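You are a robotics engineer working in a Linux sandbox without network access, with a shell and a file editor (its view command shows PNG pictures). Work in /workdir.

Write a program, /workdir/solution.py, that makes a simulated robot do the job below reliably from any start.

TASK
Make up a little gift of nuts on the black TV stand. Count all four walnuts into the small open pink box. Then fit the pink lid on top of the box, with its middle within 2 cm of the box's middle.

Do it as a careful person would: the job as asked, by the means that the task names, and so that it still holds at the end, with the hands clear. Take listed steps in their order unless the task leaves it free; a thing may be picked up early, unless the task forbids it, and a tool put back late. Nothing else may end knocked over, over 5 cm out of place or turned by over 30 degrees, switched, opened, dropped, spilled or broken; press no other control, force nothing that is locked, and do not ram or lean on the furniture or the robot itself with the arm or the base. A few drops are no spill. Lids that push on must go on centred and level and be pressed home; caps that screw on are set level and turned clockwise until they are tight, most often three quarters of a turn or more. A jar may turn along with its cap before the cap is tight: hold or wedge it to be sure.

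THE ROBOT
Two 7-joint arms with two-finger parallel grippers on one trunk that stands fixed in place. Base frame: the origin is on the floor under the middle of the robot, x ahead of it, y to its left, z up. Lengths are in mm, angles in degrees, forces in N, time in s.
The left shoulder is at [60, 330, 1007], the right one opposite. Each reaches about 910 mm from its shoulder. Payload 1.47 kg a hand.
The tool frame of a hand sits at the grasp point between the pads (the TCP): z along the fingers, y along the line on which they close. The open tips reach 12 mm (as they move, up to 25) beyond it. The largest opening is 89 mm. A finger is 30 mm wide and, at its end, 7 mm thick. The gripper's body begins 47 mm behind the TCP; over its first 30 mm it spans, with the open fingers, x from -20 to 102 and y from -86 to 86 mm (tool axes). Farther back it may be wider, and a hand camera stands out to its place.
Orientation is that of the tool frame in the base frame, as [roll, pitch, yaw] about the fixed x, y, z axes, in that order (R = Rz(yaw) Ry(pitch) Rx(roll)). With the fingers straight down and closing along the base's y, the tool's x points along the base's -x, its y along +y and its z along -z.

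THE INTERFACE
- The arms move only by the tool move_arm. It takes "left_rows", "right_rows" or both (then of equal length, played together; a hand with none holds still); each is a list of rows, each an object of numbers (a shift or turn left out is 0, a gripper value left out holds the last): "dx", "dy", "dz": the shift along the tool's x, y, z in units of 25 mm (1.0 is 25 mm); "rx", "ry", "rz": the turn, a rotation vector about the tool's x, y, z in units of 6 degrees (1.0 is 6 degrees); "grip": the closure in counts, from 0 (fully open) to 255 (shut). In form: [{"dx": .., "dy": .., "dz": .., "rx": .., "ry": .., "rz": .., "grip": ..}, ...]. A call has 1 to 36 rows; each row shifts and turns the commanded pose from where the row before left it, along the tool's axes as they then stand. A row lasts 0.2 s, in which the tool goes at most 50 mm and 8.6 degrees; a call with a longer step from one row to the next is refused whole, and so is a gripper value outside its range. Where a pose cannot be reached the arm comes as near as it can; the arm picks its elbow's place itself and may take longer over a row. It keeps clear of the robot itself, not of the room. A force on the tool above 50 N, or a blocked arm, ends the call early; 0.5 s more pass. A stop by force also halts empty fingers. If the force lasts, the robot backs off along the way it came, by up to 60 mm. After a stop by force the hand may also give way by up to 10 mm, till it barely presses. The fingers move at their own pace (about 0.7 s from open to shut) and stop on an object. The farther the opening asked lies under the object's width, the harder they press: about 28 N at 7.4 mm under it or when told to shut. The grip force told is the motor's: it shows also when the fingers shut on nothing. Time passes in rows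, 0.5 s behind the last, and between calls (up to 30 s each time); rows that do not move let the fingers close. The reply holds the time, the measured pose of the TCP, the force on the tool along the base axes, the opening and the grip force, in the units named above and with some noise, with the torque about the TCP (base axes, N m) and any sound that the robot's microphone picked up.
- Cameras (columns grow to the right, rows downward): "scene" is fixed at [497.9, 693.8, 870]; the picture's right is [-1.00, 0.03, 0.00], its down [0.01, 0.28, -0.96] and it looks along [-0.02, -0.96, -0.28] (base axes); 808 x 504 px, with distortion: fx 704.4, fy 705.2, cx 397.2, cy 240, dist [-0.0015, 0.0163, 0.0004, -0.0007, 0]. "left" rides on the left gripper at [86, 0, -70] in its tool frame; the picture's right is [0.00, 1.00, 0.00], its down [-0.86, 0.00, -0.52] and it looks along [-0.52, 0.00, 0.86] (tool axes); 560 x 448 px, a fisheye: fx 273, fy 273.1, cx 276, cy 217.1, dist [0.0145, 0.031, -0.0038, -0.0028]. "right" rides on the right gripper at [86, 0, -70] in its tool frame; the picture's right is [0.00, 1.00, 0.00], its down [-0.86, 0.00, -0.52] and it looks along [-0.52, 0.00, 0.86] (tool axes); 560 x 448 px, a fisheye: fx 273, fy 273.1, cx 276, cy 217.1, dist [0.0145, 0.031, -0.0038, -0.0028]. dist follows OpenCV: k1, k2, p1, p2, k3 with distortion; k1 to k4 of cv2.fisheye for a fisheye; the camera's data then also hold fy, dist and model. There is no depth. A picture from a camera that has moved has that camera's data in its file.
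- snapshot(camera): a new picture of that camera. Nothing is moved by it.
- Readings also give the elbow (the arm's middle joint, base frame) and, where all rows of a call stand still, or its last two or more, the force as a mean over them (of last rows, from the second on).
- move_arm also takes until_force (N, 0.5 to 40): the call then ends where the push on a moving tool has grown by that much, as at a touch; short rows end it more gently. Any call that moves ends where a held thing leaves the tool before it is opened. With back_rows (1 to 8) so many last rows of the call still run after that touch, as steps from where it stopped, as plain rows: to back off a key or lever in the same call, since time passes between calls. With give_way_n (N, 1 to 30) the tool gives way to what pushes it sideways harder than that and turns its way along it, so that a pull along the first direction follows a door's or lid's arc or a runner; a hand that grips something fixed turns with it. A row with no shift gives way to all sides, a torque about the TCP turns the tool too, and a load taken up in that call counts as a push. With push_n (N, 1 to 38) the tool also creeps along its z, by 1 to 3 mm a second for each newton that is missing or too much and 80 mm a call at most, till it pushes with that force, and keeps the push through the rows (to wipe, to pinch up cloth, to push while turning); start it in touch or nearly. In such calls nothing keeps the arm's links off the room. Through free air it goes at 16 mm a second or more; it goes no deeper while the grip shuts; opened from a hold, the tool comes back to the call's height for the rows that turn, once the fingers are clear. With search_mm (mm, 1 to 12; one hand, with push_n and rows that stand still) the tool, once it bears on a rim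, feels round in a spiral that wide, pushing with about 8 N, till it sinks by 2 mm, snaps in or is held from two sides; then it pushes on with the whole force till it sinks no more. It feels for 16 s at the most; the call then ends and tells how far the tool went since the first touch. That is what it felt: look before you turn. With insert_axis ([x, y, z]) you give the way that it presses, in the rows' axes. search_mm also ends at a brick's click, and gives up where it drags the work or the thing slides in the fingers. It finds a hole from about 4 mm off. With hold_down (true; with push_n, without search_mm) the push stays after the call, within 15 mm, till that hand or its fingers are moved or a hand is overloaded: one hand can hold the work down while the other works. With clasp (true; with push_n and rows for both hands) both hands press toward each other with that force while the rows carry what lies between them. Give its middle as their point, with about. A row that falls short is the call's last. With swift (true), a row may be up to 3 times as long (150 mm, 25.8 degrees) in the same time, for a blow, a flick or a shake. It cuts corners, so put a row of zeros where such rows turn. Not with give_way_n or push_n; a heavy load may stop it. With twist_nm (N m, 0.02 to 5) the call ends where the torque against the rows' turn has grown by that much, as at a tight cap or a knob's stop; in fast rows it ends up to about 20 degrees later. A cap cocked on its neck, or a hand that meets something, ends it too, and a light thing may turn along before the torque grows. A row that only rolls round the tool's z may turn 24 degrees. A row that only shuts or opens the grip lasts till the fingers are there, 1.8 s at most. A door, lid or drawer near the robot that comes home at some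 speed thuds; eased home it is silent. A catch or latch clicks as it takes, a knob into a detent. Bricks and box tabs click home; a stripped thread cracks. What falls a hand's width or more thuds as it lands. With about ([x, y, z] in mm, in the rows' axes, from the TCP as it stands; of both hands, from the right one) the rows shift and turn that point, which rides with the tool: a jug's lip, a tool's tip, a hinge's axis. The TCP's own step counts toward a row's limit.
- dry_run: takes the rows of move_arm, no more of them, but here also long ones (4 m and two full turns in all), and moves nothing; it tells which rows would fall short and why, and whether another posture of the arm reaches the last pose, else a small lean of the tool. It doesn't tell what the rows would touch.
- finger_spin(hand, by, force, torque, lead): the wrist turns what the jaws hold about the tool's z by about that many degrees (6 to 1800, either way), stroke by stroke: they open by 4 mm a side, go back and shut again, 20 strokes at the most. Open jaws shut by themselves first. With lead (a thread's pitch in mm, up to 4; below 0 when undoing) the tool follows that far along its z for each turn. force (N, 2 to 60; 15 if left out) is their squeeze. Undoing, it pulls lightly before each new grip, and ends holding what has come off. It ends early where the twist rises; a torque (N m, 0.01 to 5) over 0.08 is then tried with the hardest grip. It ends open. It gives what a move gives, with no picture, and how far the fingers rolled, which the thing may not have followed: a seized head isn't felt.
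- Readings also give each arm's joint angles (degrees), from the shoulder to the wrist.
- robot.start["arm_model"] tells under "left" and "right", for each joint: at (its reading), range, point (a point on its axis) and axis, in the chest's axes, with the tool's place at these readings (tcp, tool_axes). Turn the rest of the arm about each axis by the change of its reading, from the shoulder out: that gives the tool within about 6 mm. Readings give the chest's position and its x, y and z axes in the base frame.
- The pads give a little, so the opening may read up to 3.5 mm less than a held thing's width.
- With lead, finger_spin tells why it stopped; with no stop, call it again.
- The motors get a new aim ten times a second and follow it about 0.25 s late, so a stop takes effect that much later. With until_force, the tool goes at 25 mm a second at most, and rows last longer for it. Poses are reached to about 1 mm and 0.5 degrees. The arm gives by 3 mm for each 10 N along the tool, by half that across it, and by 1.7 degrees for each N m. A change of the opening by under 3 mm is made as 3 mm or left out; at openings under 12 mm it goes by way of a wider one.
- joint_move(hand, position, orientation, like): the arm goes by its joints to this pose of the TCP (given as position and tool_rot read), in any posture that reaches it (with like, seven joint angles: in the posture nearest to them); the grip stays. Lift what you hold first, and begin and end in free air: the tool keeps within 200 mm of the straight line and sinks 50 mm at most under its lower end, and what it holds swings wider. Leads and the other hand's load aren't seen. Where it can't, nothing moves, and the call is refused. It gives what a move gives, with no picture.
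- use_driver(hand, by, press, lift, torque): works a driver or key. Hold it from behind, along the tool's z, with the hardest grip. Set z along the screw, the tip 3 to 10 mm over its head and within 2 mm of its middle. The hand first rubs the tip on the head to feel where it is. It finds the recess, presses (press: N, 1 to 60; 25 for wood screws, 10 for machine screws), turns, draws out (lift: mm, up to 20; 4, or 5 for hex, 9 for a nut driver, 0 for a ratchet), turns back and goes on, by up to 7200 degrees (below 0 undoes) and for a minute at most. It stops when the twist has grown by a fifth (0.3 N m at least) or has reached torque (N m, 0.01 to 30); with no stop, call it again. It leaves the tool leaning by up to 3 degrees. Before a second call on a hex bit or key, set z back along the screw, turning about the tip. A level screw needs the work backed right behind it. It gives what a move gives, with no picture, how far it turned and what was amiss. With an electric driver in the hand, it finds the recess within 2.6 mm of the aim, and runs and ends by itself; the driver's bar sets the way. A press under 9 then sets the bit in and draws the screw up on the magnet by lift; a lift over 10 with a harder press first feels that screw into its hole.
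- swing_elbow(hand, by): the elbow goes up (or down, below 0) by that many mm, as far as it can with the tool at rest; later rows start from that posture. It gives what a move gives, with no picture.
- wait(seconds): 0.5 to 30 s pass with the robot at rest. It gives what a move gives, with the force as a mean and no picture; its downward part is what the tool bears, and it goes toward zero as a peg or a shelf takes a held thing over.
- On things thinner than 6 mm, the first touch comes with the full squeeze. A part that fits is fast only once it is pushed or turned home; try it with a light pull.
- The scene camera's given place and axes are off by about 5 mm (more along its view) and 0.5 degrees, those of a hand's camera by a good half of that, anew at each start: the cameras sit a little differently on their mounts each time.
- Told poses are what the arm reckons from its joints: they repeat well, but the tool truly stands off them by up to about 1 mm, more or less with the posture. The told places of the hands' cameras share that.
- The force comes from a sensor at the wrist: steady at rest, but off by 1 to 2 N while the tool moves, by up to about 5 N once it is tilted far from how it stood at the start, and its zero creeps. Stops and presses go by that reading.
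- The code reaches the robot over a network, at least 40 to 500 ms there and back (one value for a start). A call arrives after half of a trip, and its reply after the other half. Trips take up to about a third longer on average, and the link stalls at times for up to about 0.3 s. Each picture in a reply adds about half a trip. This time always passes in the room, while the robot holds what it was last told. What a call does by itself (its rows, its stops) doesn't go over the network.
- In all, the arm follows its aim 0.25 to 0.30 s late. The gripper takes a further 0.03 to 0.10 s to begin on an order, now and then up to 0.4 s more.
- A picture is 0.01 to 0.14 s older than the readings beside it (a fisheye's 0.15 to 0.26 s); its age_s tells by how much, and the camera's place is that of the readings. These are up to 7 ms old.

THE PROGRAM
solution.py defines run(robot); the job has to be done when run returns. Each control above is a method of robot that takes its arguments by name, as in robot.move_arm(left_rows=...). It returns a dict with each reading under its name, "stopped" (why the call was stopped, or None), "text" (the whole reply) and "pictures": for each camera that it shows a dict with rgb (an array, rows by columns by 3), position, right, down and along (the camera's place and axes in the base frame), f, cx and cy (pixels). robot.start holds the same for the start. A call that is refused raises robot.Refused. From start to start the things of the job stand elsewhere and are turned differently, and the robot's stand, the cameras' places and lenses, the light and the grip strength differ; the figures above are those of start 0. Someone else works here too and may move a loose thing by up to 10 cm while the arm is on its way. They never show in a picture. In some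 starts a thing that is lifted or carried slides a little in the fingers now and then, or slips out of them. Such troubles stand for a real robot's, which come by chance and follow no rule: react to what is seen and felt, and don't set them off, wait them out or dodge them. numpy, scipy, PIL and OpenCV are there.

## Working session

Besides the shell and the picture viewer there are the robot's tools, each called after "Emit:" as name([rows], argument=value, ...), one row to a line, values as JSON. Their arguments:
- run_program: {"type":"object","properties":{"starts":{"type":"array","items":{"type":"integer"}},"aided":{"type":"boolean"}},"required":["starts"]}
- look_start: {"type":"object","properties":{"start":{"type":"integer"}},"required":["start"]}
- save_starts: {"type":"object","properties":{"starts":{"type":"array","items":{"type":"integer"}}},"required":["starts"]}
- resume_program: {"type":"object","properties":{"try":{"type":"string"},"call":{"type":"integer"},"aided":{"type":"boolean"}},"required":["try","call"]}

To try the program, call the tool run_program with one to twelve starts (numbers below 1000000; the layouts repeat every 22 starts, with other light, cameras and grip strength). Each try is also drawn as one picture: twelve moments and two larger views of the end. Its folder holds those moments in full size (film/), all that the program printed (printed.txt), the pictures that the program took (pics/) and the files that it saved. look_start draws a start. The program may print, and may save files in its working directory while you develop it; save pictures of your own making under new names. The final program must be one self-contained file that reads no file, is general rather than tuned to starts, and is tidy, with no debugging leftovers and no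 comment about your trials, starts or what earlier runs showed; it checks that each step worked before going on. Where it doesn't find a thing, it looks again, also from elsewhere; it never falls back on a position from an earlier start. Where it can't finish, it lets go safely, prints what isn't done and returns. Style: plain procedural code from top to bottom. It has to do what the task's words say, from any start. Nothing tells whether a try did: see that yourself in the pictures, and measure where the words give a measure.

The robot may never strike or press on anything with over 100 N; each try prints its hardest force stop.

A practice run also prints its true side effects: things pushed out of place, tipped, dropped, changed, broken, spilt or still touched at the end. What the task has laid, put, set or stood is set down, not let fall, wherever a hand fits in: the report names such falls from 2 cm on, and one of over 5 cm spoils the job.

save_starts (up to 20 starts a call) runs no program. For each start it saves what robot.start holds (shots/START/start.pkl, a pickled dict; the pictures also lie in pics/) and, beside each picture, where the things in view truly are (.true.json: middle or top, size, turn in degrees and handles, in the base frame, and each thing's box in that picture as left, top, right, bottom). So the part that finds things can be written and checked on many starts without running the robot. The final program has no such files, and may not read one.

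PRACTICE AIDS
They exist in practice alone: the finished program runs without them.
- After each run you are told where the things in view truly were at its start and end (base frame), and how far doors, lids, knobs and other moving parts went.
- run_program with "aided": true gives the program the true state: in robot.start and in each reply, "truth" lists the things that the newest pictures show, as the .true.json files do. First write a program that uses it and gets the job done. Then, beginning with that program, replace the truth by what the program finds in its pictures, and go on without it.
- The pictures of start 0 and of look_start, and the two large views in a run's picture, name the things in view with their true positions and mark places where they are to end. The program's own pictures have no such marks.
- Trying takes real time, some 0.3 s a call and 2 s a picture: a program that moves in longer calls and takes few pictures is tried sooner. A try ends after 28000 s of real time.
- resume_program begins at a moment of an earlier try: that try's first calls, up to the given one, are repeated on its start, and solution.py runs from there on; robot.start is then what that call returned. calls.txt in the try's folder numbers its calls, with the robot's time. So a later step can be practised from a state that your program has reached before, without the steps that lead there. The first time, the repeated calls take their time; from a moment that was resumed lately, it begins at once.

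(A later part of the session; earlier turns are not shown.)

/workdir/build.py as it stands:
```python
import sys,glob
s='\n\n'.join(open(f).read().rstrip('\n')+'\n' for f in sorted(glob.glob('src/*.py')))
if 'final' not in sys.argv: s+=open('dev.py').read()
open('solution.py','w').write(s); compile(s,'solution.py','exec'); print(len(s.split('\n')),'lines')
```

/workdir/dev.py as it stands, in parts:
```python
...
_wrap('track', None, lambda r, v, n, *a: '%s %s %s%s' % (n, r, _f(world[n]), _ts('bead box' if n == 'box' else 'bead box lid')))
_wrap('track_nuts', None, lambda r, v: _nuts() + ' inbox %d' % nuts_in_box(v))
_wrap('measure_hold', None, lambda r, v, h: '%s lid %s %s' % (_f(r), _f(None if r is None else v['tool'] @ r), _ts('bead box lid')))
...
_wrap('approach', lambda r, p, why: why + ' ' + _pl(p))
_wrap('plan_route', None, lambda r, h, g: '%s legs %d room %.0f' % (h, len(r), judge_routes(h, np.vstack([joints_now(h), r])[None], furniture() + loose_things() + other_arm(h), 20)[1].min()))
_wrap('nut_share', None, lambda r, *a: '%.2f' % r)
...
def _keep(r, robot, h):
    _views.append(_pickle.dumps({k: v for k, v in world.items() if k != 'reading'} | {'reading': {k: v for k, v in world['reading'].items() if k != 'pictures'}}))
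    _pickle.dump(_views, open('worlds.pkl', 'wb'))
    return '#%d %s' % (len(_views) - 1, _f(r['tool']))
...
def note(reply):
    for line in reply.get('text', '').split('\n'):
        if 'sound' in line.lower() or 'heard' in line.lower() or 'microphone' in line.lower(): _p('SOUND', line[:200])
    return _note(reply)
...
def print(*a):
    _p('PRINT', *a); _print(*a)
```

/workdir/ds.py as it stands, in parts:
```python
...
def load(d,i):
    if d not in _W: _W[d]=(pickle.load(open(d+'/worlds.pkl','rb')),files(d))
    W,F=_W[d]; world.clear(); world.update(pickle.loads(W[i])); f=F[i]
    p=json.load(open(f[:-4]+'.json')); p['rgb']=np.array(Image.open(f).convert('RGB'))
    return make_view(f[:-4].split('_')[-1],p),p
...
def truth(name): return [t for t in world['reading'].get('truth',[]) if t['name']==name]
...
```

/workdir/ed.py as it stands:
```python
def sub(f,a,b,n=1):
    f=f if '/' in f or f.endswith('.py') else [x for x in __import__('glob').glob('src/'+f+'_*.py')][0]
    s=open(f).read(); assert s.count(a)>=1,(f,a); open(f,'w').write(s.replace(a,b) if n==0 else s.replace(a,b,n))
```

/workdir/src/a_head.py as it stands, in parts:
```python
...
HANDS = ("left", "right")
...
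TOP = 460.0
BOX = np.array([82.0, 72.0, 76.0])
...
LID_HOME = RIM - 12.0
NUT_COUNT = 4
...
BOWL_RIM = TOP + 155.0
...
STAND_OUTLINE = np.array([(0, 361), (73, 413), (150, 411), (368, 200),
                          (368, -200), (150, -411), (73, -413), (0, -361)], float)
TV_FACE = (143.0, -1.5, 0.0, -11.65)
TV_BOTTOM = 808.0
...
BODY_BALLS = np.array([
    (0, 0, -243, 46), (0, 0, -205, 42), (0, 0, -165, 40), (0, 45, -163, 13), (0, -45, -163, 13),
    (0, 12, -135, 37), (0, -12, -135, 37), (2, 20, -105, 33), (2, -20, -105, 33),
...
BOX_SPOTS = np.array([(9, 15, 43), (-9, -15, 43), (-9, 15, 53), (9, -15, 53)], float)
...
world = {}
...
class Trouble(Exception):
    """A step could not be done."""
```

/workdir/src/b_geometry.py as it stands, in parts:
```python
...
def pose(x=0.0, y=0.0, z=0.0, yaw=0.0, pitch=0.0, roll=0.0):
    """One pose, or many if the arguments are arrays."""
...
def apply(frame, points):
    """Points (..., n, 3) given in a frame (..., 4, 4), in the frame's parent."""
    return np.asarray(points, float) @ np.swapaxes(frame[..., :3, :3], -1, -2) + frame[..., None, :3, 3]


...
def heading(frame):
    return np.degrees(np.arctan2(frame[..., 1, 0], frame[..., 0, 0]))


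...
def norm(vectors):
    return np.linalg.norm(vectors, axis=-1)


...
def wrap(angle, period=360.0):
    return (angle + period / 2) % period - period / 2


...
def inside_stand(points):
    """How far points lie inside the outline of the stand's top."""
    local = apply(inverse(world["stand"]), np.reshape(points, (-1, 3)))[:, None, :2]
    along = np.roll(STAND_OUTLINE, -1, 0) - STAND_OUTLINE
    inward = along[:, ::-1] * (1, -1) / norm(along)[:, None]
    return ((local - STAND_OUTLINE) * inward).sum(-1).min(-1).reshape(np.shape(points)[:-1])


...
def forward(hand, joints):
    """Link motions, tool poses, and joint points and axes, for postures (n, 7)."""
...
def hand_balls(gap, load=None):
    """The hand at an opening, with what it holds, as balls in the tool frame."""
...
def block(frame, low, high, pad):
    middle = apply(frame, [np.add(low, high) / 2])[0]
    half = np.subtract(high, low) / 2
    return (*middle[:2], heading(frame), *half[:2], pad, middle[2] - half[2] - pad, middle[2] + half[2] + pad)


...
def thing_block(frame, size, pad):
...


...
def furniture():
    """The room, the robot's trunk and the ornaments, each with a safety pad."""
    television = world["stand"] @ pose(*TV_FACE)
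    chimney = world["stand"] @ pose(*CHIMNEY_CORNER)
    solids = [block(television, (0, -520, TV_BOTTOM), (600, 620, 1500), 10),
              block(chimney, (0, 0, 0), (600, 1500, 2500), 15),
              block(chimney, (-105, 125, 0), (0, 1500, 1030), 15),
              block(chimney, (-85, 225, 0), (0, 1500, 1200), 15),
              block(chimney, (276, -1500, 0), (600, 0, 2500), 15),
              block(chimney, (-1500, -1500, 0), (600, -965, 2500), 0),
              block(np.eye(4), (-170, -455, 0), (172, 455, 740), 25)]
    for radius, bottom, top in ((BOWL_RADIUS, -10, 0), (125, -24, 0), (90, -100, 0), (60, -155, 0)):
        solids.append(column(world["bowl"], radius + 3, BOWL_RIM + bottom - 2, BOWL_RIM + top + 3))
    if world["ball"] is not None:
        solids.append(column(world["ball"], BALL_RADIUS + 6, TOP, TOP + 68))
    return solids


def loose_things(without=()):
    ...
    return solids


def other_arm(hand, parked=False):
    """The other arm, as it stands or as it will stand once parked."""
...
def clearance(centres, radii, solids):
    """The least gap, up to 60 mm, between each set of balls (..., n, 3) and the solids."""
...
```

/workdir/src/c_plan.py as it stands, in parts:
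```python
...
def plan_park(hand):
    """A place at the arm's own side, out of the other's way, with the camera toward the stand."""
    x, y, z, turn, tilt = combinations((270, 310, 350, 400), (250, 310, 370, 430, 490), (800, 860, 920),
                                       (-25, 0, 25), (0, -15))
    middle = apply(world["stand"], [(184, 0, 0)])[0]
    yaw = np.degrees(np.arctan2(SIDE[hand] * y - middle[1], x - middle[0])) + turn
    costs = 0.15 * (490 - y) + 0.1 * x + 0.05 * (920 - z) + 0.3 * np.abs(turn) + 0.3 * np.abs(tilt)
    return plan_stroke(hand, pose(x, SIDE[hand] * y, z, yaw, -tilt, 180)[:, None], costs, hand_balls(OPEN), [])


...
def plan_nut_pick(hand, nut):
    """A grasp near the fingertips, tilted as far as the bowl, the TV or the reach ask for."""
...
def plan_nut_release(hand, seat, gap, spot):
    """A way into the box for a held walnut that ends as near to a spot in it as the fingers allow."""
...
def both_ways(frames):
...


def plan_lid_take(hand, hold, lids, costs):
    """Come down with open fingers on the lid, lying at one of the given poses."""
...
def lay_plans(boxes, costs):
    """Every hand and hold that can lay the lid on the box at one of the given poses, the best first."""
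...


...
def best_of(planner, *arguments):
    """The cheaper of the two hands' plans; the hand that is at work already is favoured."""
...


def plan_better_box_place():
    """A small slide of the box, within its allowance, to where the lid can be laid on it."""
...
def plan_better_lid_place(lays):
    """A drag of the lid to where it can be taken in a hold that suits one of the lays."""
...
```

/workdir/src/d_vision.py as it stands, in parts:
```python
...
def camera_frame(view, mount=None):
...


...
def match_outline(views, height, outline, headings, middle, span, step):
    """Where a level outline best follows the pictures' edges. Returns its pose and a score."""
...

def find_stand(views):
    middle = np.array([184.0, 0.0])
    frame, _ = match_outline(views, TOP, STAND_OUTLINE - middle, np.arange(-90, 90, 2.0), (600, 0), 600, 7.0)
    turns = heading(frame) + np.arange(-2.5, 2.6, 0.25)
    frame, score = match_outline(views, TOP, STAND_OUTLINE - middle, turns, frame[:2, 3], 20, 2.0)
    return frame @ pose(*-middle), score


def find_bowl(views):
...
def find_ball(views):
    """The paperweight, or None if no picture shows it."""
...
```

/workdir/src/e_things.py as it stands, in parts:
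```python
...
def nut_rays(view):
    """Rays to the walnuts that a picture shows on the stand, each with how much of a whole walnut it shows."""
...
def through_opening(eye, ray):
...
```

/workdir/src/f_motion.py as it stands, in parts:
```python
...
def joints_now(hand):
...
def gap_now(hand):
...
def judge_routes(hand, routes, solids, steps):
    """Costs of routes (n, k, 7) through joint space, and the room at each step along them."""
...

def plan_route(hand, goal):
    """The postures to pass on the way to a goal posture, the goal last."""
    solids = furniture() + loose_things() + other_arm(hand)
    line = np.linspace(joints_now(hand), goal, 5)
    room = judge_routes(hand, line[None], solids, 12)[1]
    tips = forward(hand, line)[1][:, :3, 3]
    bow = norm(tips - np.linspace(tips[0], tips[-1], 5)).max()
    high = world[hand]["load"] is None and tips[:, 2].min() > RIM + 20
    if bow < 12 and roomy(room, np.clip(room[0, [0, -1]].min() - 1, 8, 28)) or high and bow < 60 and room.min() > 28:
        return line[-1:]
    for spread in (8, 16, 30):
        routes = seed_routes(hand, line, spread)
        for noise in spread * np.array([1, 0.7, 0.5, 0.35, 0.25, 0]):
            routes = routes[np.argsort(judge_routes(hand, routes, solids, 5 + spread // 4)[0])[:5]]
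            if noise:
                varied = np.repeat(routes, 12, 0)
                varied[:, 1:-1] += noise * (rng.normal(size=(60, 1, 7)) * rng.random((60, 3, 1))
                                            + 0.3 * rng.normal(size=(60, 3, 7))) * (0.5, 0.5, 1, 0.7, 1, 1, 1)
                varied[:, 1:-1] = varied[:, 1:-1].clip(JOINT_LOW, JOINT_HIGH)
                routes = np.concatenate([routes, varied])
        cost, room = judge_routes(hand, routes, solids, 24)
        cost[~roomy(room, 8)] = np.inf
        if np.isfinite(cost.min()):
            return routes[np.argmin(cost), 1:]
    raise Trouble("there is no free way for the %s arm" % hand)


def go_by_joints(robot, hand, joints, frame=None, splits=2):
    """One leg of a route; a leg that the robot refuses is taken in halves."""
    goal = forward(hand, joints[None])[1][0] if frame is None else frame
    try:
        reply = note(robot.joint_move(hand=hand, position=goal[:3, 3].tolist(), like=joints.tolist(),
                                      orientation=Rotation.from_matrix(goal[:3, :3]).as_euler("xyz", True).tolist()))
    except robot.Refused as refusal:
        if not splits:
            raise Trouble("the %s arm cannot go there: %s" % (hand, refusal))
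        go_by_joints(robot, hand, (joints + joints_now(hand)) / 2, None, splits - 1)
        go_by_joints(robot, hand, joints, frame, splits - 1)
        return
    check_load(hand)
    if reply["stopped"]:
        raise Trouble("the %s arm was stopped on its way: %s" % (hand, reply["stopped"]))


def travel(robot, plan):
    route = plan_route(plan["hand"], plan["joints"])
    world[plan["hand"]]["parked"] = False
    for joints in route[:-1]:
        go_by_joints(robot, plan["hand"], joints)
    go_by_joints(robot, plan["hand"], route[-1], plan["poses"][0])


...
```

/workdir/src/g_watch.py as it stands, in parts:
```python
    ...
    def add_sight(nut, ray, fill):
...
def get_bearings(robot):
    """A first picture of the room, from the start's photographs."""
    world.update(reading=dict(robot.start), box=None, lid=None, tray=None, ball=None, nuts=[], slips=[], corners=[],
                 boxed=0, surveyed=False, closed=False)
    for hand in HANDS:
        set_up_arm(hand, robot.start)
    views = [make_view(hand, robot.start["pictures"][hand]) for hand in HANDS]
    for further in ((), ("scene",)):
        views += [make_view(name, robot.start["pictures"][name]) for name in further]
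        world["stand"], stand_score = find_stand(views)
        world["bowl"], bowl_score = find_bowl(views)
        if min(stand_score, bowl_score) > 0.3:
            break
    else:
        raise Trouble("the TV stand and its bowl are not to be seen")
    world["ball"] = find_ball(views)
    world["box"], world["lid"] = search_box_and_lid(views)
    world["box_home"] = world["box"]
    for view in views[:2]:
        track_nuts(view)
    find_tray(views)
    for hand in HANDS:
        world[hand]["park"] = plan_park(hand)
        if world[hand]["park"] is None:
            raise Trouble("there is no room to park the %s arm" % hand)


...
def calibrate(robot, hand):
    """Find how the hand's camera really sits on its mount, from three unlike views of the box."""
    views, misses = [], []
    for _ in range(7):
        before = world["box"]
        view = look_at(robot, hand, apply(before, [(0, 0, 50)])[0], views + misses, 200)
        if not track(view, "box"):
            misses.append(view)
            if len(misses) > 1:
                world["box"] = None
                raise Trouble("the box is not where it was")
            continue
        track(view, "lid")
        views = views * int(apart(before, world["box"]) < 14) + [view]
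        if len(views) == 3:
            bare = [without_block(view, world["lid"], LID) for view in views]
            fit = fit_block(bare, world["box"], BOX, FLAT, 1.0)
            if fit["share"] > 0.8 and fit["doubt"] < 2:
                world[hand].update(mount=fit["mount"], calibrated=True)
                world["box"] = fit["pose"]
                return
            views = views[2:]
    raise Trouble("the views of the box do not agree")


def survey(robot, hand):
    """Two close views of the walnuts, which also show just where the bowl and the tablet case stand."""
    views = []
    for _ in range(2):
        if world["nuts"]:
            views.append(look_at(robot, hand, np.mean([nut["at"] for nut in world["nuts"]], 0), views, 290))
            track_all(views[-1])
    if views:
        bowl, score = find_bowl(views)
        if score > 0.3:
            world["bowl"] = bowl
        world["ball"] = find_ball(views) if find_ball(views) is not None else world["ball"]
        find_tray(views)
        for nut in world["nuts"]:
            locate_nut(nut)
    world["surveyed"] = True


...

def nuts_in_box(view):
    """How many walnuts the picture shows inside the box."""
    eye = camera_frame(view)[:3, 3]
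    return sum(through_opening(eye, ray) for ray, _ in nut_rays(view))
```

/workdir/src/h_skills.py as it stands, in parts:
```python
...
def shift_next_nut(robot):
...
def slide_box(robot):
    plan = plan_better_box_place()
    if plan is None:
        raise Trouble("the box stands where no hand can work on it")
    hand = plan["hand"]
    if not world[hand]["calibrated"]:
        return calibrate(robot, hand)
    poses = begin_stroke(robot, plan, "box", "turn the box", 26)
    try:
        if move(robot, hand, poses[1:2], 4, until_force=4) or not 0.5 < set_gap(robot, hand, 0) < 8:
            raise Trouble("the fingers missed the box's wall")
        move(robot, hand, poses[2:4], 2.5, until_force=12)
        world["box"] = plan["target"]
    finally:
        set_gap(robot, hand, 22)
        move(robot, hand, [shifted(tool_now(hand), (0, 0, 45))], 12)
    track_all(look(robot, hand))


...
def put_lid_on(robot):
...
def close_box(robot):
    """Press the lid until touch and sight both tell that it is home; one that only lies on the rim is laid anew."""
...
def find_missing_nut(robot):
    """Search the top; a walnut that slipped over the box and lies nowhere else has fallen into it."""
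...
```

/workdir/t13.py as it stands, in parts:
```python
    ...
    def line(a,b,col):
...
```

```bash
cd /workdir && python - <<'E'
from ed import sub
sub('a','TV_FACE = (143.0, -1.5, 0.0, -11.65)','TV_FACE = (135.6, 0.0, 0.0, -10.45)')
sub('a','(0, 0, -243, 46), (0, 0, -205, 42), (0, 0, -165, 40)','(0, 0, -255, 39), (0, 0, -230, 39), (0, 0, -200, 39), (0, 0, -165, 40)')
sub('b','''    """The room, the robot's trunk and the ornaments, each with a safety pad."""''','''    """The room, the robot's trunk and the ornaments, each with a safety pad that grows if the arm meets something."""
    extra = world["caution"]''')
sub('b','(600, 620, 1500), 10),','(600, 620, 1500), 10 + extra),')
sub('b','(600, 1500, 2500), 15),\n              block(chimney, (-105, 125, 0), (0, 1500, 1030), 15),','(600, 1500, 2500), 15 + extra),\n              block(chimney, (-105, 125, 0), (0, 1500, 1030), 15 + extra),')
sub('b','radius + 3, BOWL_RIM + bottom - 2, BOWL_RIM + top + 3))','radius + 3 + extra, BOWL_RIM + bottom - 2, BOWL_RIM + top + 3 + extra))')
sub('f','''def plan_route(hand, goal):
    """The postures to pass on the way to a goal posture, the goal last."""
    solids = furniture() + loose_things() + other_arm(hand)
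''','''def plan_route(hand, goal, solids):
    """The postures to pass on the way to a goal posture, the goal last."""
''')
sub('f','''def go_by_joints(''','''def short_legs(hand, first, last, solids):
    """Cut a leg so short that it keeps its room, whether the robot goes by its joints or leads the tool straight."""
    tools = forward(hand, np.linspace(first, last, 9))[1]
    ends = Rotation.from_matrix(tools[[0, -1], :3, :3]).as_euler("ZYX", degrees=True)
    angles = np.linspace(ends[0], ends[0] + wrap(ends[1] - ends[0]), 9)
    straight = pose(*np.linspace(tools[0, :3, 3], tools[-1, :3, 3], 9).T, *angles.T)
    outline = hand_balls(gap_now(hand), world[hand]["load"])[:, :3]
    stray = norm(apply(straight, outline) - apply(tools, outline)).max(1)
    room = judge_routes(hand, np.array([[first, last]]), solids, 8)[1][0]
    if (stray < np.maximum(0.4 * room, 4)).all() or np.abs(last - first).max() < 12:
        return [last]
    middle = (first + last) / 2
    return short_legs(hand, first, middle, solids) + short_legs(hand, middle, last, solids)


def go_by_joints(''')
sub('f','''    if reply["stopped"]:
        raise Trouble("the %s arm was stopped''','''    if reply["stopped"]:
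        world["caution"] = min(world["caution"] + 3, 9)
        raise Trouble("the %s arm was stopped''')
sub('f','''    route = plan_route(plan["hand"], plan["joints"])
    world[plan["hand"]]["parked"] = False
    for joints in route[:-1]:
        go_by_joints(robot, plan["hand"], joints)
    go_by_joints(robot, plan["hand"], route[-1], plan["poses"][0])
''','''    hand = plan["hand"]
    solids = furniture() + loose_things() + other_arm(hand)
    route = [joints_now(hand), *plan_route(hand, plan["joints"], solids)]
    legs = [joints for first, last in zip(route, route[1:]) for joints in short_legs(hand, first, last, solids)]
    world[hand]["parked"] = False
    for joints in legs[:-1]:
        go_by_joints(robot, hand, joints)
    go_by_joints(robot, hand, legs[-1], plan["poses"][0])
''')
sub('g','boxed=0, surveyed=False, closed=False)','views=[], caution=0, boxed=0, surveyed=False, closed=False)')
sub('g','''                world["box"] = fit["pose"]
                return
''','''                world.update(box=fit["pose"], views=views)
                return
''')
sub('g','''    """Two close views of the walnuts, which also show just where the bowl and the tablet case stand."""''','''    """Two close views of the walnuts, which also show just where the stand and the things on it are."""''')
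sub('g','''        bowl, score = find_bowl(views)
        if score > 0.3:
            world["bowl"] = bowl
        world["ball"] = find_ball(views) if find_ball(views) is not None else world["ball"]
''','''        stand, stand_score = refine_stand(world["views"] + views, world["stand"])
        bowl, bowl_score = find_bowl(views)
        ball = find_ball(views)
        world["stand"] = stand if stand_score > 0.5 else world["stand"]
        world["bowl"] = bowl if bowl_score > 0.3 else world["bowl"]
        world["ball"] = ball if ball is not None else world["ball"]
''')
sub('d','''def find_stand(views):
    middle = np.array([184.0, 0.0])
    frame, _ = match_outline(views, TOP, STAND_OUTLINE - middle, np.arange(-90, 90, 2.0), (600, 0), 600, 7.0)
    turns = heading(frame) + np.arange(-2.5, 2.6, 0.25)
    frame, score = match_outline(views, TOP, STAND_OUTLINE - middle, turns, frame[:2, 3], 20, 2.0)
    return frame @ pose(*-middle), score
''','''def refine_stand(views, rough):
    turns, middle = heading(rough) + np.arange(-3, 3.1, 0.25), apply(rough, [STAND_MIDDLE])[0]
    frame, score = match_outline(views, TOP, STAND_OUTLINE - STAND_MIDDLE[:2], turns, middle, 20, 2.0)
    return frame @ pose(*-STAND_MIDDLE), score


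def find_stand(views):
    frame, _ = match_outline(views, TOP, STAND_OUTLINE - STAND_MIDDLE[:2], np.arange(-90, 90, 2.0), (600, 0), 600, 7.0)
    return refine_stand(views, frame @ pose(*-STAND_MIDDLE))
''')
sub('d','apply(world["stand"], [(184, 0, 0)])[0]','apply(world["stand"], [STAND_MIDDLE])[0]')
sub('c','apply(world["stand"], [(184, 0, 0)])[0]','apply(world["stand"], [STAND_MIDDLE])[0]')
sub('a','TV_FACE =','STAND_MIDDLE = np.array([184.0, 0.0, 0.0])\nTV_FACE =')
# dev
sub('dev.py','''lambda r, h, g: '%s legs %d room %.0f' % (h, len(r), judge_routes(h, np.vstack([joints_now(h), r])[None], furniture() + loose_things() + other_arm(h), 20)[1].min()))''','''lambda r, h, g, s: '%s legs %d room %.0f' % (h, len(r), judge_routes(h, np.vstack([joints_now(h), r])[None], s, 20)[1].min()))''')
sub('dev.py',"if k != 'reading'}","if k not in ('reading', 'views')}")
sub('dev.py',"if 'sound' in line.lower()","if 'leant' in line or 'sound' in line.lower()")
sub('dev.py',"nuts_in_box(v))","sum(through_opening(camera_frame(v)[:3, 3], ray) for ray, _ in nut_rays(v)))")
sub('g','''


def nuts_in_box(view):
    """How many walnuts the picture shows inside the box."""
    eye = camera_frame(view)[:3, 3]
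    return sum(through_opening(eye, ray) for ray, _ in nut_rays(view))''','')
sub('ds.py',"world.update(pickle.loads(W[i]));","world.update(dict(caution=0,views=[])|pickle.loads(W[i]));")
E
cat t14.py; cat t20.py; cat fake.py | head -40; grep -h SOUND runs/01[34]*/log.txt | cut -c8-100 | sed 's/^ *//' | sort | uniq -c
```

```text
import sys,time,lib,os
src=open('solution.py').read(); os.makedirs('/tmp/w',exist_ok=True)
class R: pass
for s in map(int,sys.argv[1:]):
    os.chdir('/workdir'); r=R(); r.start=lib.load(s); T=lib.truth(s); os.chdir('/tmp/w')
    g={}; exec(src,g); t=time.process_time(); g['get_bearings'](r); w=g['world']; t1=time.process_time()
    o='%d %.1fs nuts %d tray %s %s '%(s,t1-t,len(w['nuts']),g['_f'](w['tray']),[(t['centre'],t['yaw']) for t in T.get('tablet case',[])])
    for h in g['HANDS']:
        p=w[h]['park']; o+=' park %s %.0f'%(g['_f'](p['poses'][0]),p['cost'])
    n,p,d=g['choose_nut'](); t2=time.process_time()
    l=g['plan_look'](p['hand'],w['box'][:3,3]); t3=time.process_time(); rt=g['plan_route'](p['hand'],l['joints']); t4=time.process_time()
    print(o,'choose %.1f look %.1f route %.1f legs %d'%(t2-t1,t3-t2,t4-t3,len(rt)),flush=True)
import lib,time
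from ds import *
class R: pass
for s in map(int,sys.argv[1:]):
    r=R(); r.start=lib.load(s); world.clear(); get_bearings(r); o=''
    seat=np.array([3,0,16.4])
    for k in range(4):
        t=time.process_time(); ps=[p for p in (plan_nut_release(h,seat,34,BOX_SPOTS[k]) for h in HANDS) if p]; p=min(ps,key=lambda p:p['cost'])
        T=inverse(world['box'])@p['poses'][-1]; e=Rotation.from_matrix(T[:3,:3]).as_euler('xyz',True)
        o+=' | %s %s y%.0f p%.0f r%.0f c%.0f %.1fs'%(p['hand'][0],apply(T,[seat])[0].round(),e[2],e[1],wrap(e[0]-180),p['cost'],time.process_time()-t)
    print(s,o,flush=True)
import sys; from lib import load
exec(open('solution.py').read())
class Rb:
    Refused=KeyError
    def __init__(s,n): s.start=load(n); s.st=dict(s.start); s.st['truth']=[]
    def snapshot(s,**k): return s.st
    def joint_move(s,hand,position,orientation,like):
        s.st.update({hand+'_position':np.round(position,1),hand+'_tool_rot':np.round(orientation,1),hand+'_joint angles':np.round(like,1).tolist(),'text':''}); return s.st
    def move_arm(s,**k):
        for h in('left','right'):
            if h+'_rows' in k:
                p,R=pose(h)
                for r in k[h+'_rows']:
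                    p=p+R@[25*r.get(a,0) for a in('dx','dy','dz')]; R=R@Rot.from_rotvec([6*r.get(a,0) for a in('rx','ry','rz')],degrees=True).as_matrix()
                s.joint_move(h,p,Rot.from_matrix(R).as_euler('xyz',degrees=True),ik(h,p,R,ST[h+'_joint angles'])[0])
        return s.st
run(Rb(int(sys.argv[1])))
      1 SOUND heard: thud
```

```bash
cd /workdir && python - <<'E'
from ed import sub
sub('g','''        if fill > 0.55 and inside_stand(point) > 0 and all(norm(point - nut["at"]) > 26 for nut in kept):
            add_sight({"sights": [], "tried": []}, ray, fill)
    world["nuts"] = kept
''','''        if fill > 0.55 and inside_stand(point) > 10 and all(norm(point - nut["at"]) > 26 for nut in kept):
            add_sight({"sights": [], "tried": []}, ray, fill)
    box = [] if world["box"] is None else [thing_block(world["box"], BOX, 0)]
    world["nuts"] = [nut for nut in kept if clearance(nut["at"][None], 0, box) > 0]
''')
sub('h','''    hand, planned = plan["hand"], pose(*nut["at"])
''','''    hand, planned = plan["hand"], pose(*nut["at"])
    nut["tried"].append(heading(plan["poses"][-1]))
''')
sub('h','''        nut["tried"].append(heading(poses[-1]))
''','')
sub('h','''key=lambda nut: 150 * len(nut["tried"]) - norm(nut["at"][:2] - world["bowl"][:2]))''','''key=lambda nut: 150 * len(nut["tried"]) + 200 * (len(nut["sights"]) < 2)
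                  - norm(nut["at"][:2] - world["bowl"][:2]))''')
sub('h','''    elif world["boxed"] < NUT_COUNT and not world["nuts"]:
        find_missing_nut(robot)
    elif world["boxed"] < NUT_COUNT:
        shift_next_nut(robot)
    elif world["lid"][2, 3] < LID_HOME - 10:
        put_lid_on(robot)
    else:
        close_box(robot)
''','''    elif world["lid"][2, 3] > LID_HOME - 10:
        close_box(robot)
    elif world["boxed"] < NUT_COUNT and not world["nuts"]:
        find_missing_nut(robot)
    elif world["boxed"] < NUT_COUNT or any(len(nut["sights"]) > 2 and not nut["tried"] for nut in world["nuts"]):
        shift_next_nut(robot)
    else:
        put_lid_on(robot)
''')
E
cat > t28.py <<'E'
import lib,time
from ds import *
class R: pass
for s in map(int,sys.argv[1:]):
    r=R(); r.start=lib.load(s); world.clear(); get_bearings(r); o=''; T=lib.truth(s)
    b=T['pedestal bowl'][0]; world['stand']=pose(*b['centre'][:2],0,b['yaw']+90)@pose(-159.2,198.3)
    for k,n in (('box','bead box'),('lid','bead box lid')): world[k]=pose(*T[n][0]['centre'][:2],TOP,T[n][0]['yaw'])
    world['box_home']=world['box']
    seat=np.array([3,0,16.4])
    ps=[plan_nut_release(h,seat,34,BOX_SPOTS[0]) for h in HANDS]
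    lays=lay_plans(world['box'][None],np.zeros(1))
    takes=[(plan_lid_take(l['hand'],l['hold'],both_ways(world['lid']),np.zeros(2)),l) for l in lays]
    takes=[round(t['cost']+l['cost']) for t,l in takes if t]
    pr=best_of(plan_press)
    picks=[[p and round(p['cost']) for p in (plan_nut_pick(h,n) for h in HANDS)] for n in world['nuts']]
    o='release %s lays %s takes %s press %s picks %s'%([p and round(p['cost']) for p in ps],[round(l['cost']) for l in lays[:2]],sorted(takes)[:2],pr and round(pr['cost']),picks)
    if not lays: p=plan_better_box_place(); o+=' SLIDE %s'%(p and (round(p['cost']),round(p['lay']['cost'])),)
    elif not takes: p=plan_better_lid_place(lays); o+=' DRAG %s'%(p and round(p['cost']))
    print(s,o,flush=True)
E
(python t28.py 0 1 2 3 4 5 6 7 8 9 10 > /tmp/a.txt &  python t28.py 11 12 13 14 15 16 17 18 19 20 21 > /tmp/b.txt; wait); cat /tmp/a.txt /tmp/b.txt
```

```text
0 release [17, 24] lays [6, 10] takes [] press 3 picks [[4, 9], [16, 14], [16, 12], [80, 51]] DRAG 35
1 release [23, 39] lays [10, 12] takes [38, 43] press 6 picks [[8, 4], [34, 17], [None, 62], [23, 11]]
2 release [99, None] lays [] takes [] press 34 picks [[9, 6], [9, 5], [30, 15], [None, 62]] SLIDE (39, 52)
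3 release [42, None] lays [71] takes [] press 18 picks [[10, 9], [6, 4], [7, 7], [53, 45]] DRAG 9
4 release [22, 43] lays [9, 11] takes [34, 43] press 5 picks [[6, 8], [12, 20], [15, 12], [56, 53]]
5 release [35, 115] lays [27, 30] takes [41, 47] press 19 picks [[9, 7], [38, 18], [None, 61], [30, 13]]
6 release [22, None] lays [9, 12] takes [31, 35] press 6 picks [[7, 8], [23, 15], [None, 71], [20, 26]]
7 release [22, 29] lays [9, 12] takes [] press 8 picks [[7, 4], [33, 17], [25, 12], [None, None]] DRAG 34
8 release [84, None] lays [33, 33] takes [81] press 23 picks [[6, 8], [15, 16], [10, 10], [73, 50]]
9 release [19, 47] lays [8, 14] takes [35, 71] press 5 picks [[5, 4], [17, 14], [12, 10], [83, 61]]
10 release [18, 32] lays [6, 11] takes [] press 4 picks [[7, 9], [15, 15], [17, 12], [75, 48]] DRAG 39
11 release [20, 25] lays [10, 10] takes [21, 22] press 4 picks [[4, 5], [16, 16], [13, 13], [58, 57]]
12 release [24, None] lays [7, 12] takes [34, 38] press 6 picks [[5, 5], [19, 17], [14, 13], [None, None]]
13 release [41, None] lays [31, 33] takes [55, 67] press 17 picks [[4, 4], [15, 16], [15, 12]]
14 release [21, None] lays [8, 13] takes [44, 46] press 5 picks [[17, 23], [7, 10], [21, 14], [None, 69]]
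15 release [115, None] lays [19, 21] takes [28, 31] press 22 picks [[9, 6], [31, 16], [None, None], [24, 12]]
16 release [38, 59] lays [] takes [] press 19 picks [[8, 5], [35, 18], [None, None], [27, 13]] SLIDE (17, 34)
17 release [23, 21] lays [7, 8] takes [22, 28] press 6 picks [[5, 4], [16, 15], [76, 62], [11, 11]]
18 release [36, 72] lays [25, 32] takes [66, 77] press 19 picks [[5, 5], [20, 19], [16, 14], [None, None]]
19 release [51, None] lays [21, 21] takes [31, 32] press 21 picks [[16, 16], [10, 11], [7, 6], [62, 50]]
20 release [23, 36] lays [9, 11] takes [62, 83] press 8 picks [[18, 17], [None, 61], [5, 5], [13, 12]]
21 release [20, 25] lays [7, 8] takes [] press 3 picks [[19, 23], [7, 11], [27, 21], [None, 59]] DRAG 40
```

```bash
cd /workdir && python build.py
```

```text
1840 lines
```

Emit:
run_program(starts=[104,110,134,135,139,140,144,147,148,150], aided=true)

```text
start 104: the program ran to its end; ended at 381 s after 274 calls; force stops 0; side effects: none; picture: runs/017_start104/film.png
truly, at the start (base frame, mm): walnut middle [679.0, -155.0, 487.0], turned -135.0 degrees; bead box middle [686.0, 51.0, 498.0], turned -93.0 degrees; walnut middle [615.0, -148.0, 487.0], turned -135.0 degrees; walnut middle [651.0, -85.0, 487.0], turned -135.0 degrees; walnut middle [594.0, -71.0, 487.0], turned -135.0 degrees; bead box lid middle [602.0, 157.0, 468.0], turned -127.0 degrees; pedestal bowl middle [783.0, -235.0, 537.0], turned -69.0 degrees; glass paperweight middle [674.0, -292.0, 491.0], turned -69.0 degrees; old telephone handset middle [764.0, -381.0, 504.0], turned -57.0 degrees; tablet case middle [633.0, -110.0, 466.0], turned -61.0 degrees; slim telephone middle [764.0, -381.0, 475.0], turned -57.0 degrees
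truly, at the end (base frame, mm): bead box middle [667.0, 47.0, 498.0], turned -106.0 degrees; bead box lid middle [667.0, 47.0, 532.0], turned -106.0 degrees; small photo frame middle [215.0, 523.0, 1096.0], turned -45.0 degrees
truly, parts that move: disc tray slides from 0 (shut) to 135 (open) mm: 0 at the start, 0 to 0 on the way, 0 at the end
Done: the walnuts are in the box and the lid is pressed home.

start 110: the program ran to its end; ended at 327 s after 228 calls; force stops 0; side effects: none; picture: runs/017_start110/film.png
truly, at the start (base frame, mm): walnut middle [470.0, -290.0, 487.0], turned -180.0 degrees; bead box middle [569.0, -20.0, 498.0], turned 153.0 degrees; walnut middle [430.0, -240.0, 487.0], turned -180.0 degrees; walnut middle [500.0, -220.0, 487.0], turned -180.0 degrees; walnut middle [470.0, -170.0, 487.0], turned -180.0 degrees; bead box lid middle [707.0, 25.0, 468.0], turned 36.0 degrees; pedestal bowl middle [487.0, -420.0, 537.0], turned -114.0 degrees; glass paperweight middle [370.0, -384.0, 491.0], turned -114.0 degrees; tablet case middle [470.0, -226.0, 466.0], turned -106.0 degrees; old telephone handset middle [371.0, -510.0, 504.0], turned -102.0 degrees; slim telephone middle [371.0, -510.0, 475.0], turned -102.0 degrees; book middle [473.0, -304.0, 335.0], turned -22.0 degrees
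truly, at the end (base frame, mm): bead box middle [580.0, -23.0, 498.0], turned 153.0 degrees; bead box lid middle [580.0, -22.0, 532.0], turned 153.0 degrees; old telephone handset middle [371.0, -510.0, 504.0], turned -102.0 degrees; pedestal bowl middle [487.0, -420.0, 537.0], turned -114.0 degrees; glass paperweight middle [370.0, -384.0, 491.0], turned -114.0 degrees
Done: the walnuts are in the box and the lid is pressed home.

start 134: the program ran to its end; ended at 514 s after 291 calls; force stops 0; side effects: none; picture: runs/017_start134/film.png
truly, at the start (base frame, mm): walnut middle [679.0, -155.0, 487.0], turned -135.0 degrees; bead box middle [733.0, 188.0, 498.0], turned 71.0 degrees; walnut middle [615.0, -148.0, 487.0], turned -135.0 degrees; walnut middle [630.0, -44.0, 487.0], turned -97.0 degrees; walnut middle [588.0, -105.0, 487.0], turned 37.0 degrees; bead box lid middle [620.0, 113.0, 468.0], turned -117.0 degrees; pedestal bowl middle [783.0, -235.0, 537.0], turned -69.0 degrees; glass paperweight middle [674.0, -292.0, 491.0], turned -69.0 degrees; tablet case middle [633.0, -110.0, 466.0], turned -61.0 degrees; old telephone handset middle [764.0, -381.0, 504.0], turned -57.0 degrees; slim telephone middle [764.0, -381.0, 475.0], turned -57.0 degrees
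truly, at the end (base frame, mm): bead box middle [717.0, 198.0, 498.0], turned 49.0 degrees; bead box lid middle [717.0, 198.0, 532.0], turned -132.0 degrees
truly, parts that move: disc tray slides from 0 (shut) to 135 (open) mm: 0 at the start, 0 to 0 on the way, 0 at the end; disc player play button slides from 0 (shut) to 2 (open) mm: -0 at the start, -0 to -0 on the way, -0 at the end; disc player eject button slides from 0 (shut) to 2 (open) mm: -0 at the start, -0 to -0 on the way, -0 at the end
Done: the walnuts are in the box and the lid is pressed home.

start 135: the program ran to its end; ended at 337 s after 227 calls; force stops 0; side effects: none; picture: runs/017_start135/film.png
truly, at the start (base frame, mm): walnut middle [643.0, -49.0, 487.0], turned -135.0 degrees; bead box middle [631.0, 211.0, 498.0], turned 88.0 degrees; walnut middle [580.0, -42.0, 487.0], turned -135.0 degrees; walnut middle [615.0, 21.0, 487.0], turned -135.0 degrees; walnut middle [559.0, 35.0, 487.0], turned -135.0 degrees; bead box lid middle [530.0, 321.0, 468.0], turned 72.0 degrees; glass paperweight middle [639.0, -187.0, 491.0], turned -69.0 degrees; pedestal bowl middle [747.0, -129.0, 537.0], turned -69.0 degrees; tablet case middle [598.0, -4.0, 466.0], turned -61.0 degrees; old telephone handset middle [729.0, -275.0, 504.0], turned -57.0 degrees; slim telephone middle [729.0, -275.0, 475.0], turned -57.0 degrees
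truly, at the end (base frame, mm): bead box middle [637.0, 216.0, 498.0], turned 87.0 degrees; bead box lid middle [638.0, 217.0, 532.0], turned 87.0 degrees
truly, parts that move: disc tray slides from 0 (shut) to 135 (open) mm: 0 at the start, 0 to 0 on the way, 0 at the end
Setback: the lid is not where it was.
Done: the walnuts are in the box and the lid is pressed home.

start 139: the program ran to its end; ended at 1007 s after 686 calls; force stops 0; side effects: none; picture: runs/017_start139/film.png
truly, at the start (base frame, mm): walnut middle [679.0, -155.0, 487.0], turned -135.0 degrees; bead box middle [488.0, 190.0, 498.0], turned 45.0 degrees; walnut middle [615.0, -148.0, 487.0], turned -135.0 degrees; walnut middle [651.0, -85.0, 487.0], turned -135.0 degrees; walnut middle [594.0, -71.0, 487.0], turned -135.0 degrees; bead box lid middle [721.0, 174.0, 468.0], turned 56.0 degrees; glass paperweight middle [674.0, -292.0, 491.0], turned -69.0 degrees; pedestal bowl middle [783.0, -235.0, 537.0], turned -69.0 degrees; old telephone handset middle [764.0, -381.0, 504.0], turned -57.0 degrees; tablet case middle [633.0, -110.0, 466.0], turned -61.0 degrees; slim telephone middle [764.0, -381.0, 475.0], turned -57.0 degrees
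truly, at the end (base frame, mm): bead box middle [491.0, 200.0, 498.0], turned 47.0 degrees; bead box lid middle [490.0, 198.0, 538.0], turned 46.0 degrees
truly, parts that move: disc tray slides from 0 (shut) to 135 (open) mm: 0 at the start, 0 to 0 on the way, 0 at the end
Setback: the lid is not where it was.
Setback: the lid is not where it was.
Setback: the box or its lid is not to be found.
Setback: the box or its lid is not to be found.
Setback: the box or its lid is not to be found.
Setback: the box or its lid is not to be found.
Setback: the box or its lid is not to be found.
Not done: 4 of 4 walnuts are in the box, and the lid is not fitted.

start 140: the program ran to its end; ended at 327 s after 228 calls; force stops 0; side effects: none; picture: runs/017_start140/film.png
truly, at the start (base frame, mm): walnut middle [470.0, -290.0, 487.0], turned 180.0 degrees; bead box middle [731.0, -1.0, 498.0], turned -157.0 degrees; walnut middle [430.0, -240.0, 487.0], turned 180.0 degrees; walnut middle [520.0, -184.0, 487.0], turned -80.0 degrees; walnut middle [470.0, -170.0, 487.0], turned 180.0 degrees; bead box lid middle [619.0, 78.0, 468.0], turned -79.0 degrees; glass paperweight middle [370.0, -384.0, 491.0], turned -114.0 degrees; pedestal bowl middle [487.0, -420.0, 537.0], turned -114.0 degrees; tablet case middle [470.0, -226.0, 466.0], turned -106.0 degrees; old telephone handset middle [371.0, -510.0, 504.0], turned -102.0 degrees; slim telephone middle [371.0, -510.0, 475.0], turned -102.0 degrees; book middle [473.0, -304.0, 335.0], turned -22.0 degrees
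truly, at the end (base frame, mm): bead box middle [736.0, -4.0, 498.0], turned -159.0 degrees; bead box lid middle [735.0, -5.0, 532.0], turned 21.0 degrees; old telephone handset middle [371.0, -510.0, 504.0], turned -102.0 degrees; pedestal bowl middle [487.0, -420.0, 537.0], turned -114.0 degrees; glass paperweight middle [370.0, -384.0, 491.0], turned -114.0 degrees
truly, parts that move: disc tray slides from 0 (shut) to 135 (open) mm: 0 at the start, 0 to 0 on the way, 0 at the end
Setback: the right arm cannot go there: it found no way there; nothing moved.
Setback: the lid is not where it was.
Done: the walnuts are in the box and the lid is pressed home.

start 144: the program ran to its end; ended at 380 s after 220 calls; force stops 0; side effects: none; picture: runs/017_start144/film.png
truly, at the start (base frame, mm): walnut middle [679.0, -85.0, 487.0], turned -135.0 degrees; bead box middle [543.0, 236.0, 498.0], turned 66.0 degrees; walnut middle [615.0, -78.0, 487.0], turned -135.0 degrees; walnut middle [651.0, -14.0, 487.0], turned -135.0 degrees; walnut middle [578.0, -6.0, 487.0], turned -111.0 degrees; bead box lid middle [695.0, 224.0, 468.0], turned 20.0 degrees; glass paperweight middle [674.0, -222.0, 491.0], turned -69.0 degrees; tablet case middle [633.0, -40.0, 466.0], turned -61.0 degrees; pedestal bowl middle [783.0, -164.0, 537.0], turned -69.0 degrees
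truly, at the end (base frame, mm): bead box middle [540.0, 241.0, 498.0], turned 66.0 degrees; bead box lid middle [540.0, 240.0, 532.0], turned 66.0 degrees; small photo frame middle [215.0, 594.0, 1096.0], turned -45.0 degrees; keepsake plaque middle [90.0, 654.0, 1094.0], turned -49.0 degrees
truly, parts that move: disc tray slides from 0 (shut) to 135 (open) mm: 0 at the start, 0 to 0 on the way, 0 at the end
Done: the walnuts are in the box and the lid is pressed home.

start 147: the program ran to its end; ended at 1468 s after 764 calls; force stops 0; side effects: none; picture: runs/017_start147/film.png
truly, at the start (base frame, mm): walnut middle [679.0, -155.0, 487.0], turned -135.0 degrees; bead box middle [655.0, 230.0, 498.0], turned 22.0 degrees; walnut middle [615.0, -148.0, 487.0], turned -135.0 degrees; walnut middle [651.0, -85.0, 487.0], turned -135.0 degrees; walnut middle [590.0, -102.0, 487.0], turned 136.0 degrees; bead box lid middle [528.0, 134.0, 468.0], turned 159.0 degrees; glass paperweight middle [674.0, -292.0, 491.0], turned -69.0 degrees; pedestal bowl middle [783.0, -235.0, 537.0], turned -69.0 degrees; old telephone handset middle [764.0, -381.0, 504.0], turned -57.0 degrees; tablet case middle [633.0, -110.0, 466.0], turned -61.0 degrees; slim telephone middle [764.0, -381.0, 475.0], turned -57.0 degrees
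truly, at the end (base frame, mm): walnut middle [679.0, -155.0, 487.0], turned -135.0 degrees; bead box middle [652.0, 226.0, 498.0], turned 20.0 degrees; walnut middle [628.0, 233.0, 479.0], turned 82.0 degrees; walnut middle [662.0, 212.0, 479.0], turned 4.0 degrees; walnut middle [659.0, 246.0, 479.0], turned 152.0 degrees; bead box lid middle [528.0, 134.0, 468.0], turned 159.0 degrees
truly, parts that move: disc player play button slides from 0 (shut) to 2 (open) mm: -0 at the start, -0 to -0 on the way, -0 at the end
Not done: 3 of 4 walnuts are in the box, and the lid is not fitted.

start 148: the program ran to its end; ended at 481 s after 337 calls; force stops 0; side effects: bead box was pushed out of place; picture: runs/017_start148/film.png
truly, at the start (base frame, mm): walnut middle [679.0, -155.0, 487.0], turned -135.0 degrees; bead box middle [686.0, 51.0, 498.0], turned -93.0 degrees; walnut middle [615.0, -148.0, 487.0], turned -135.0 degrees; walnut middle [651.0, -85.0, 487.0], turned -135.0 degrees; walnut middle [594.0, -71.0, 487.0], turned -135.0 degrees; bead box lid middle [602.0, 157.0, 468.0], turned -127.0 degrees; glass paperweight middle [674.0, -292.0, 491.0], turned -69.0 degrees; tablet case middle [633.0, -110.0, 466.0], turned -61.0 degrees; pedestal bowl middle [783.0, -235.0, 537.0], turned -69.0 degrees; old telephone handset middle [764.0, -381.0, 504.0], turned -57.0 degrees; slim telephone middle [764.0, -381.0, 475.0], turned -57.0 degrees
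truly, at the end (base frame, mm): bead box middle [719.0, -5.0, 498.0], turned -71.0 degrees; bead box lid middle [720.0, -6.0, 532.0], turned 109.0 degrees; small photo frame middle [215.0, 523.0, 1096.0], turned -45.0 degrees; keepsake plaque middle [90.0, 583.0, 1094.0], turned -49.0 degrees
truly, parts that move: disc player eject button slides from 0 (shut) to 2 (open) mm: -0 at the start, -0 to -0 on the way, -0 at the end; disc tray slides from 0 (shut) to 135 (open) mm: 0 at the start, 0 to 0 on the way, 0 at the end
Setback: the lid is not where it was.
Setback: there is no free way for the left arm.
Setback: there is no free way for the left arm.
Setback: there is no free way for the left arm.
Done: the walnuts are in the box and the lid is pressed home.

start 150: the program ran to its end; ended at 404 s after 254 calls; force stops 0; side effects: none; picture: runs/017_start150/film.png
truly, at the start (base frame, mm): walnut middle [643.0, -120.0, 487.0], turned -135.0 degrees; bead box middle [620.0, 172.0, 498.0], turned 127.0 degrees; walnut middle [580.0, -113.0, 487.0], turned -135.0 degrees; walnut middle [615.0, -49.0, 487.0], turned -135.0 degrees; walnut middle [538.0, -40.0, 487.0], turned -114.0 degrees; bead box lid middle [499.0, 221.0, 468.0], turned -96.0 degrees; pedestal bowl middle [747.0, -200.0, 537.0], turned -69.0 degrees; tablet case middle [598.0, -75.0, 466.0], turned -61.0 degrees; glass paperweight middle [639.0, -257.0, 491.0], turned -69.0 degrees; old telephone handset middle [729.0, -346.0, 504.0], turned -57.0 degrees; slim telephone middle [729.0, -346.0, 475.0], turned -57.0 degrees
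truly, at the end (base frame, mm): bead box middle [632.0, 175.0, 498.0], turned 130.0 degrees; bead box lid middle [633.0, 175.0, 532.0], turned 130.0 degrees
truly, parts that move: disc tray slides from 0 (shut) to 135 (open) mm: 0 at the start, 0 to 0 on the way, 0 at the end; disc player eject button slides from 0 (shut) to 2 (open) mm: -0 at the start, -0 to -0 on the way, -0 at the end
Done: the walnuts are in the box and the lid is pressed home.
```

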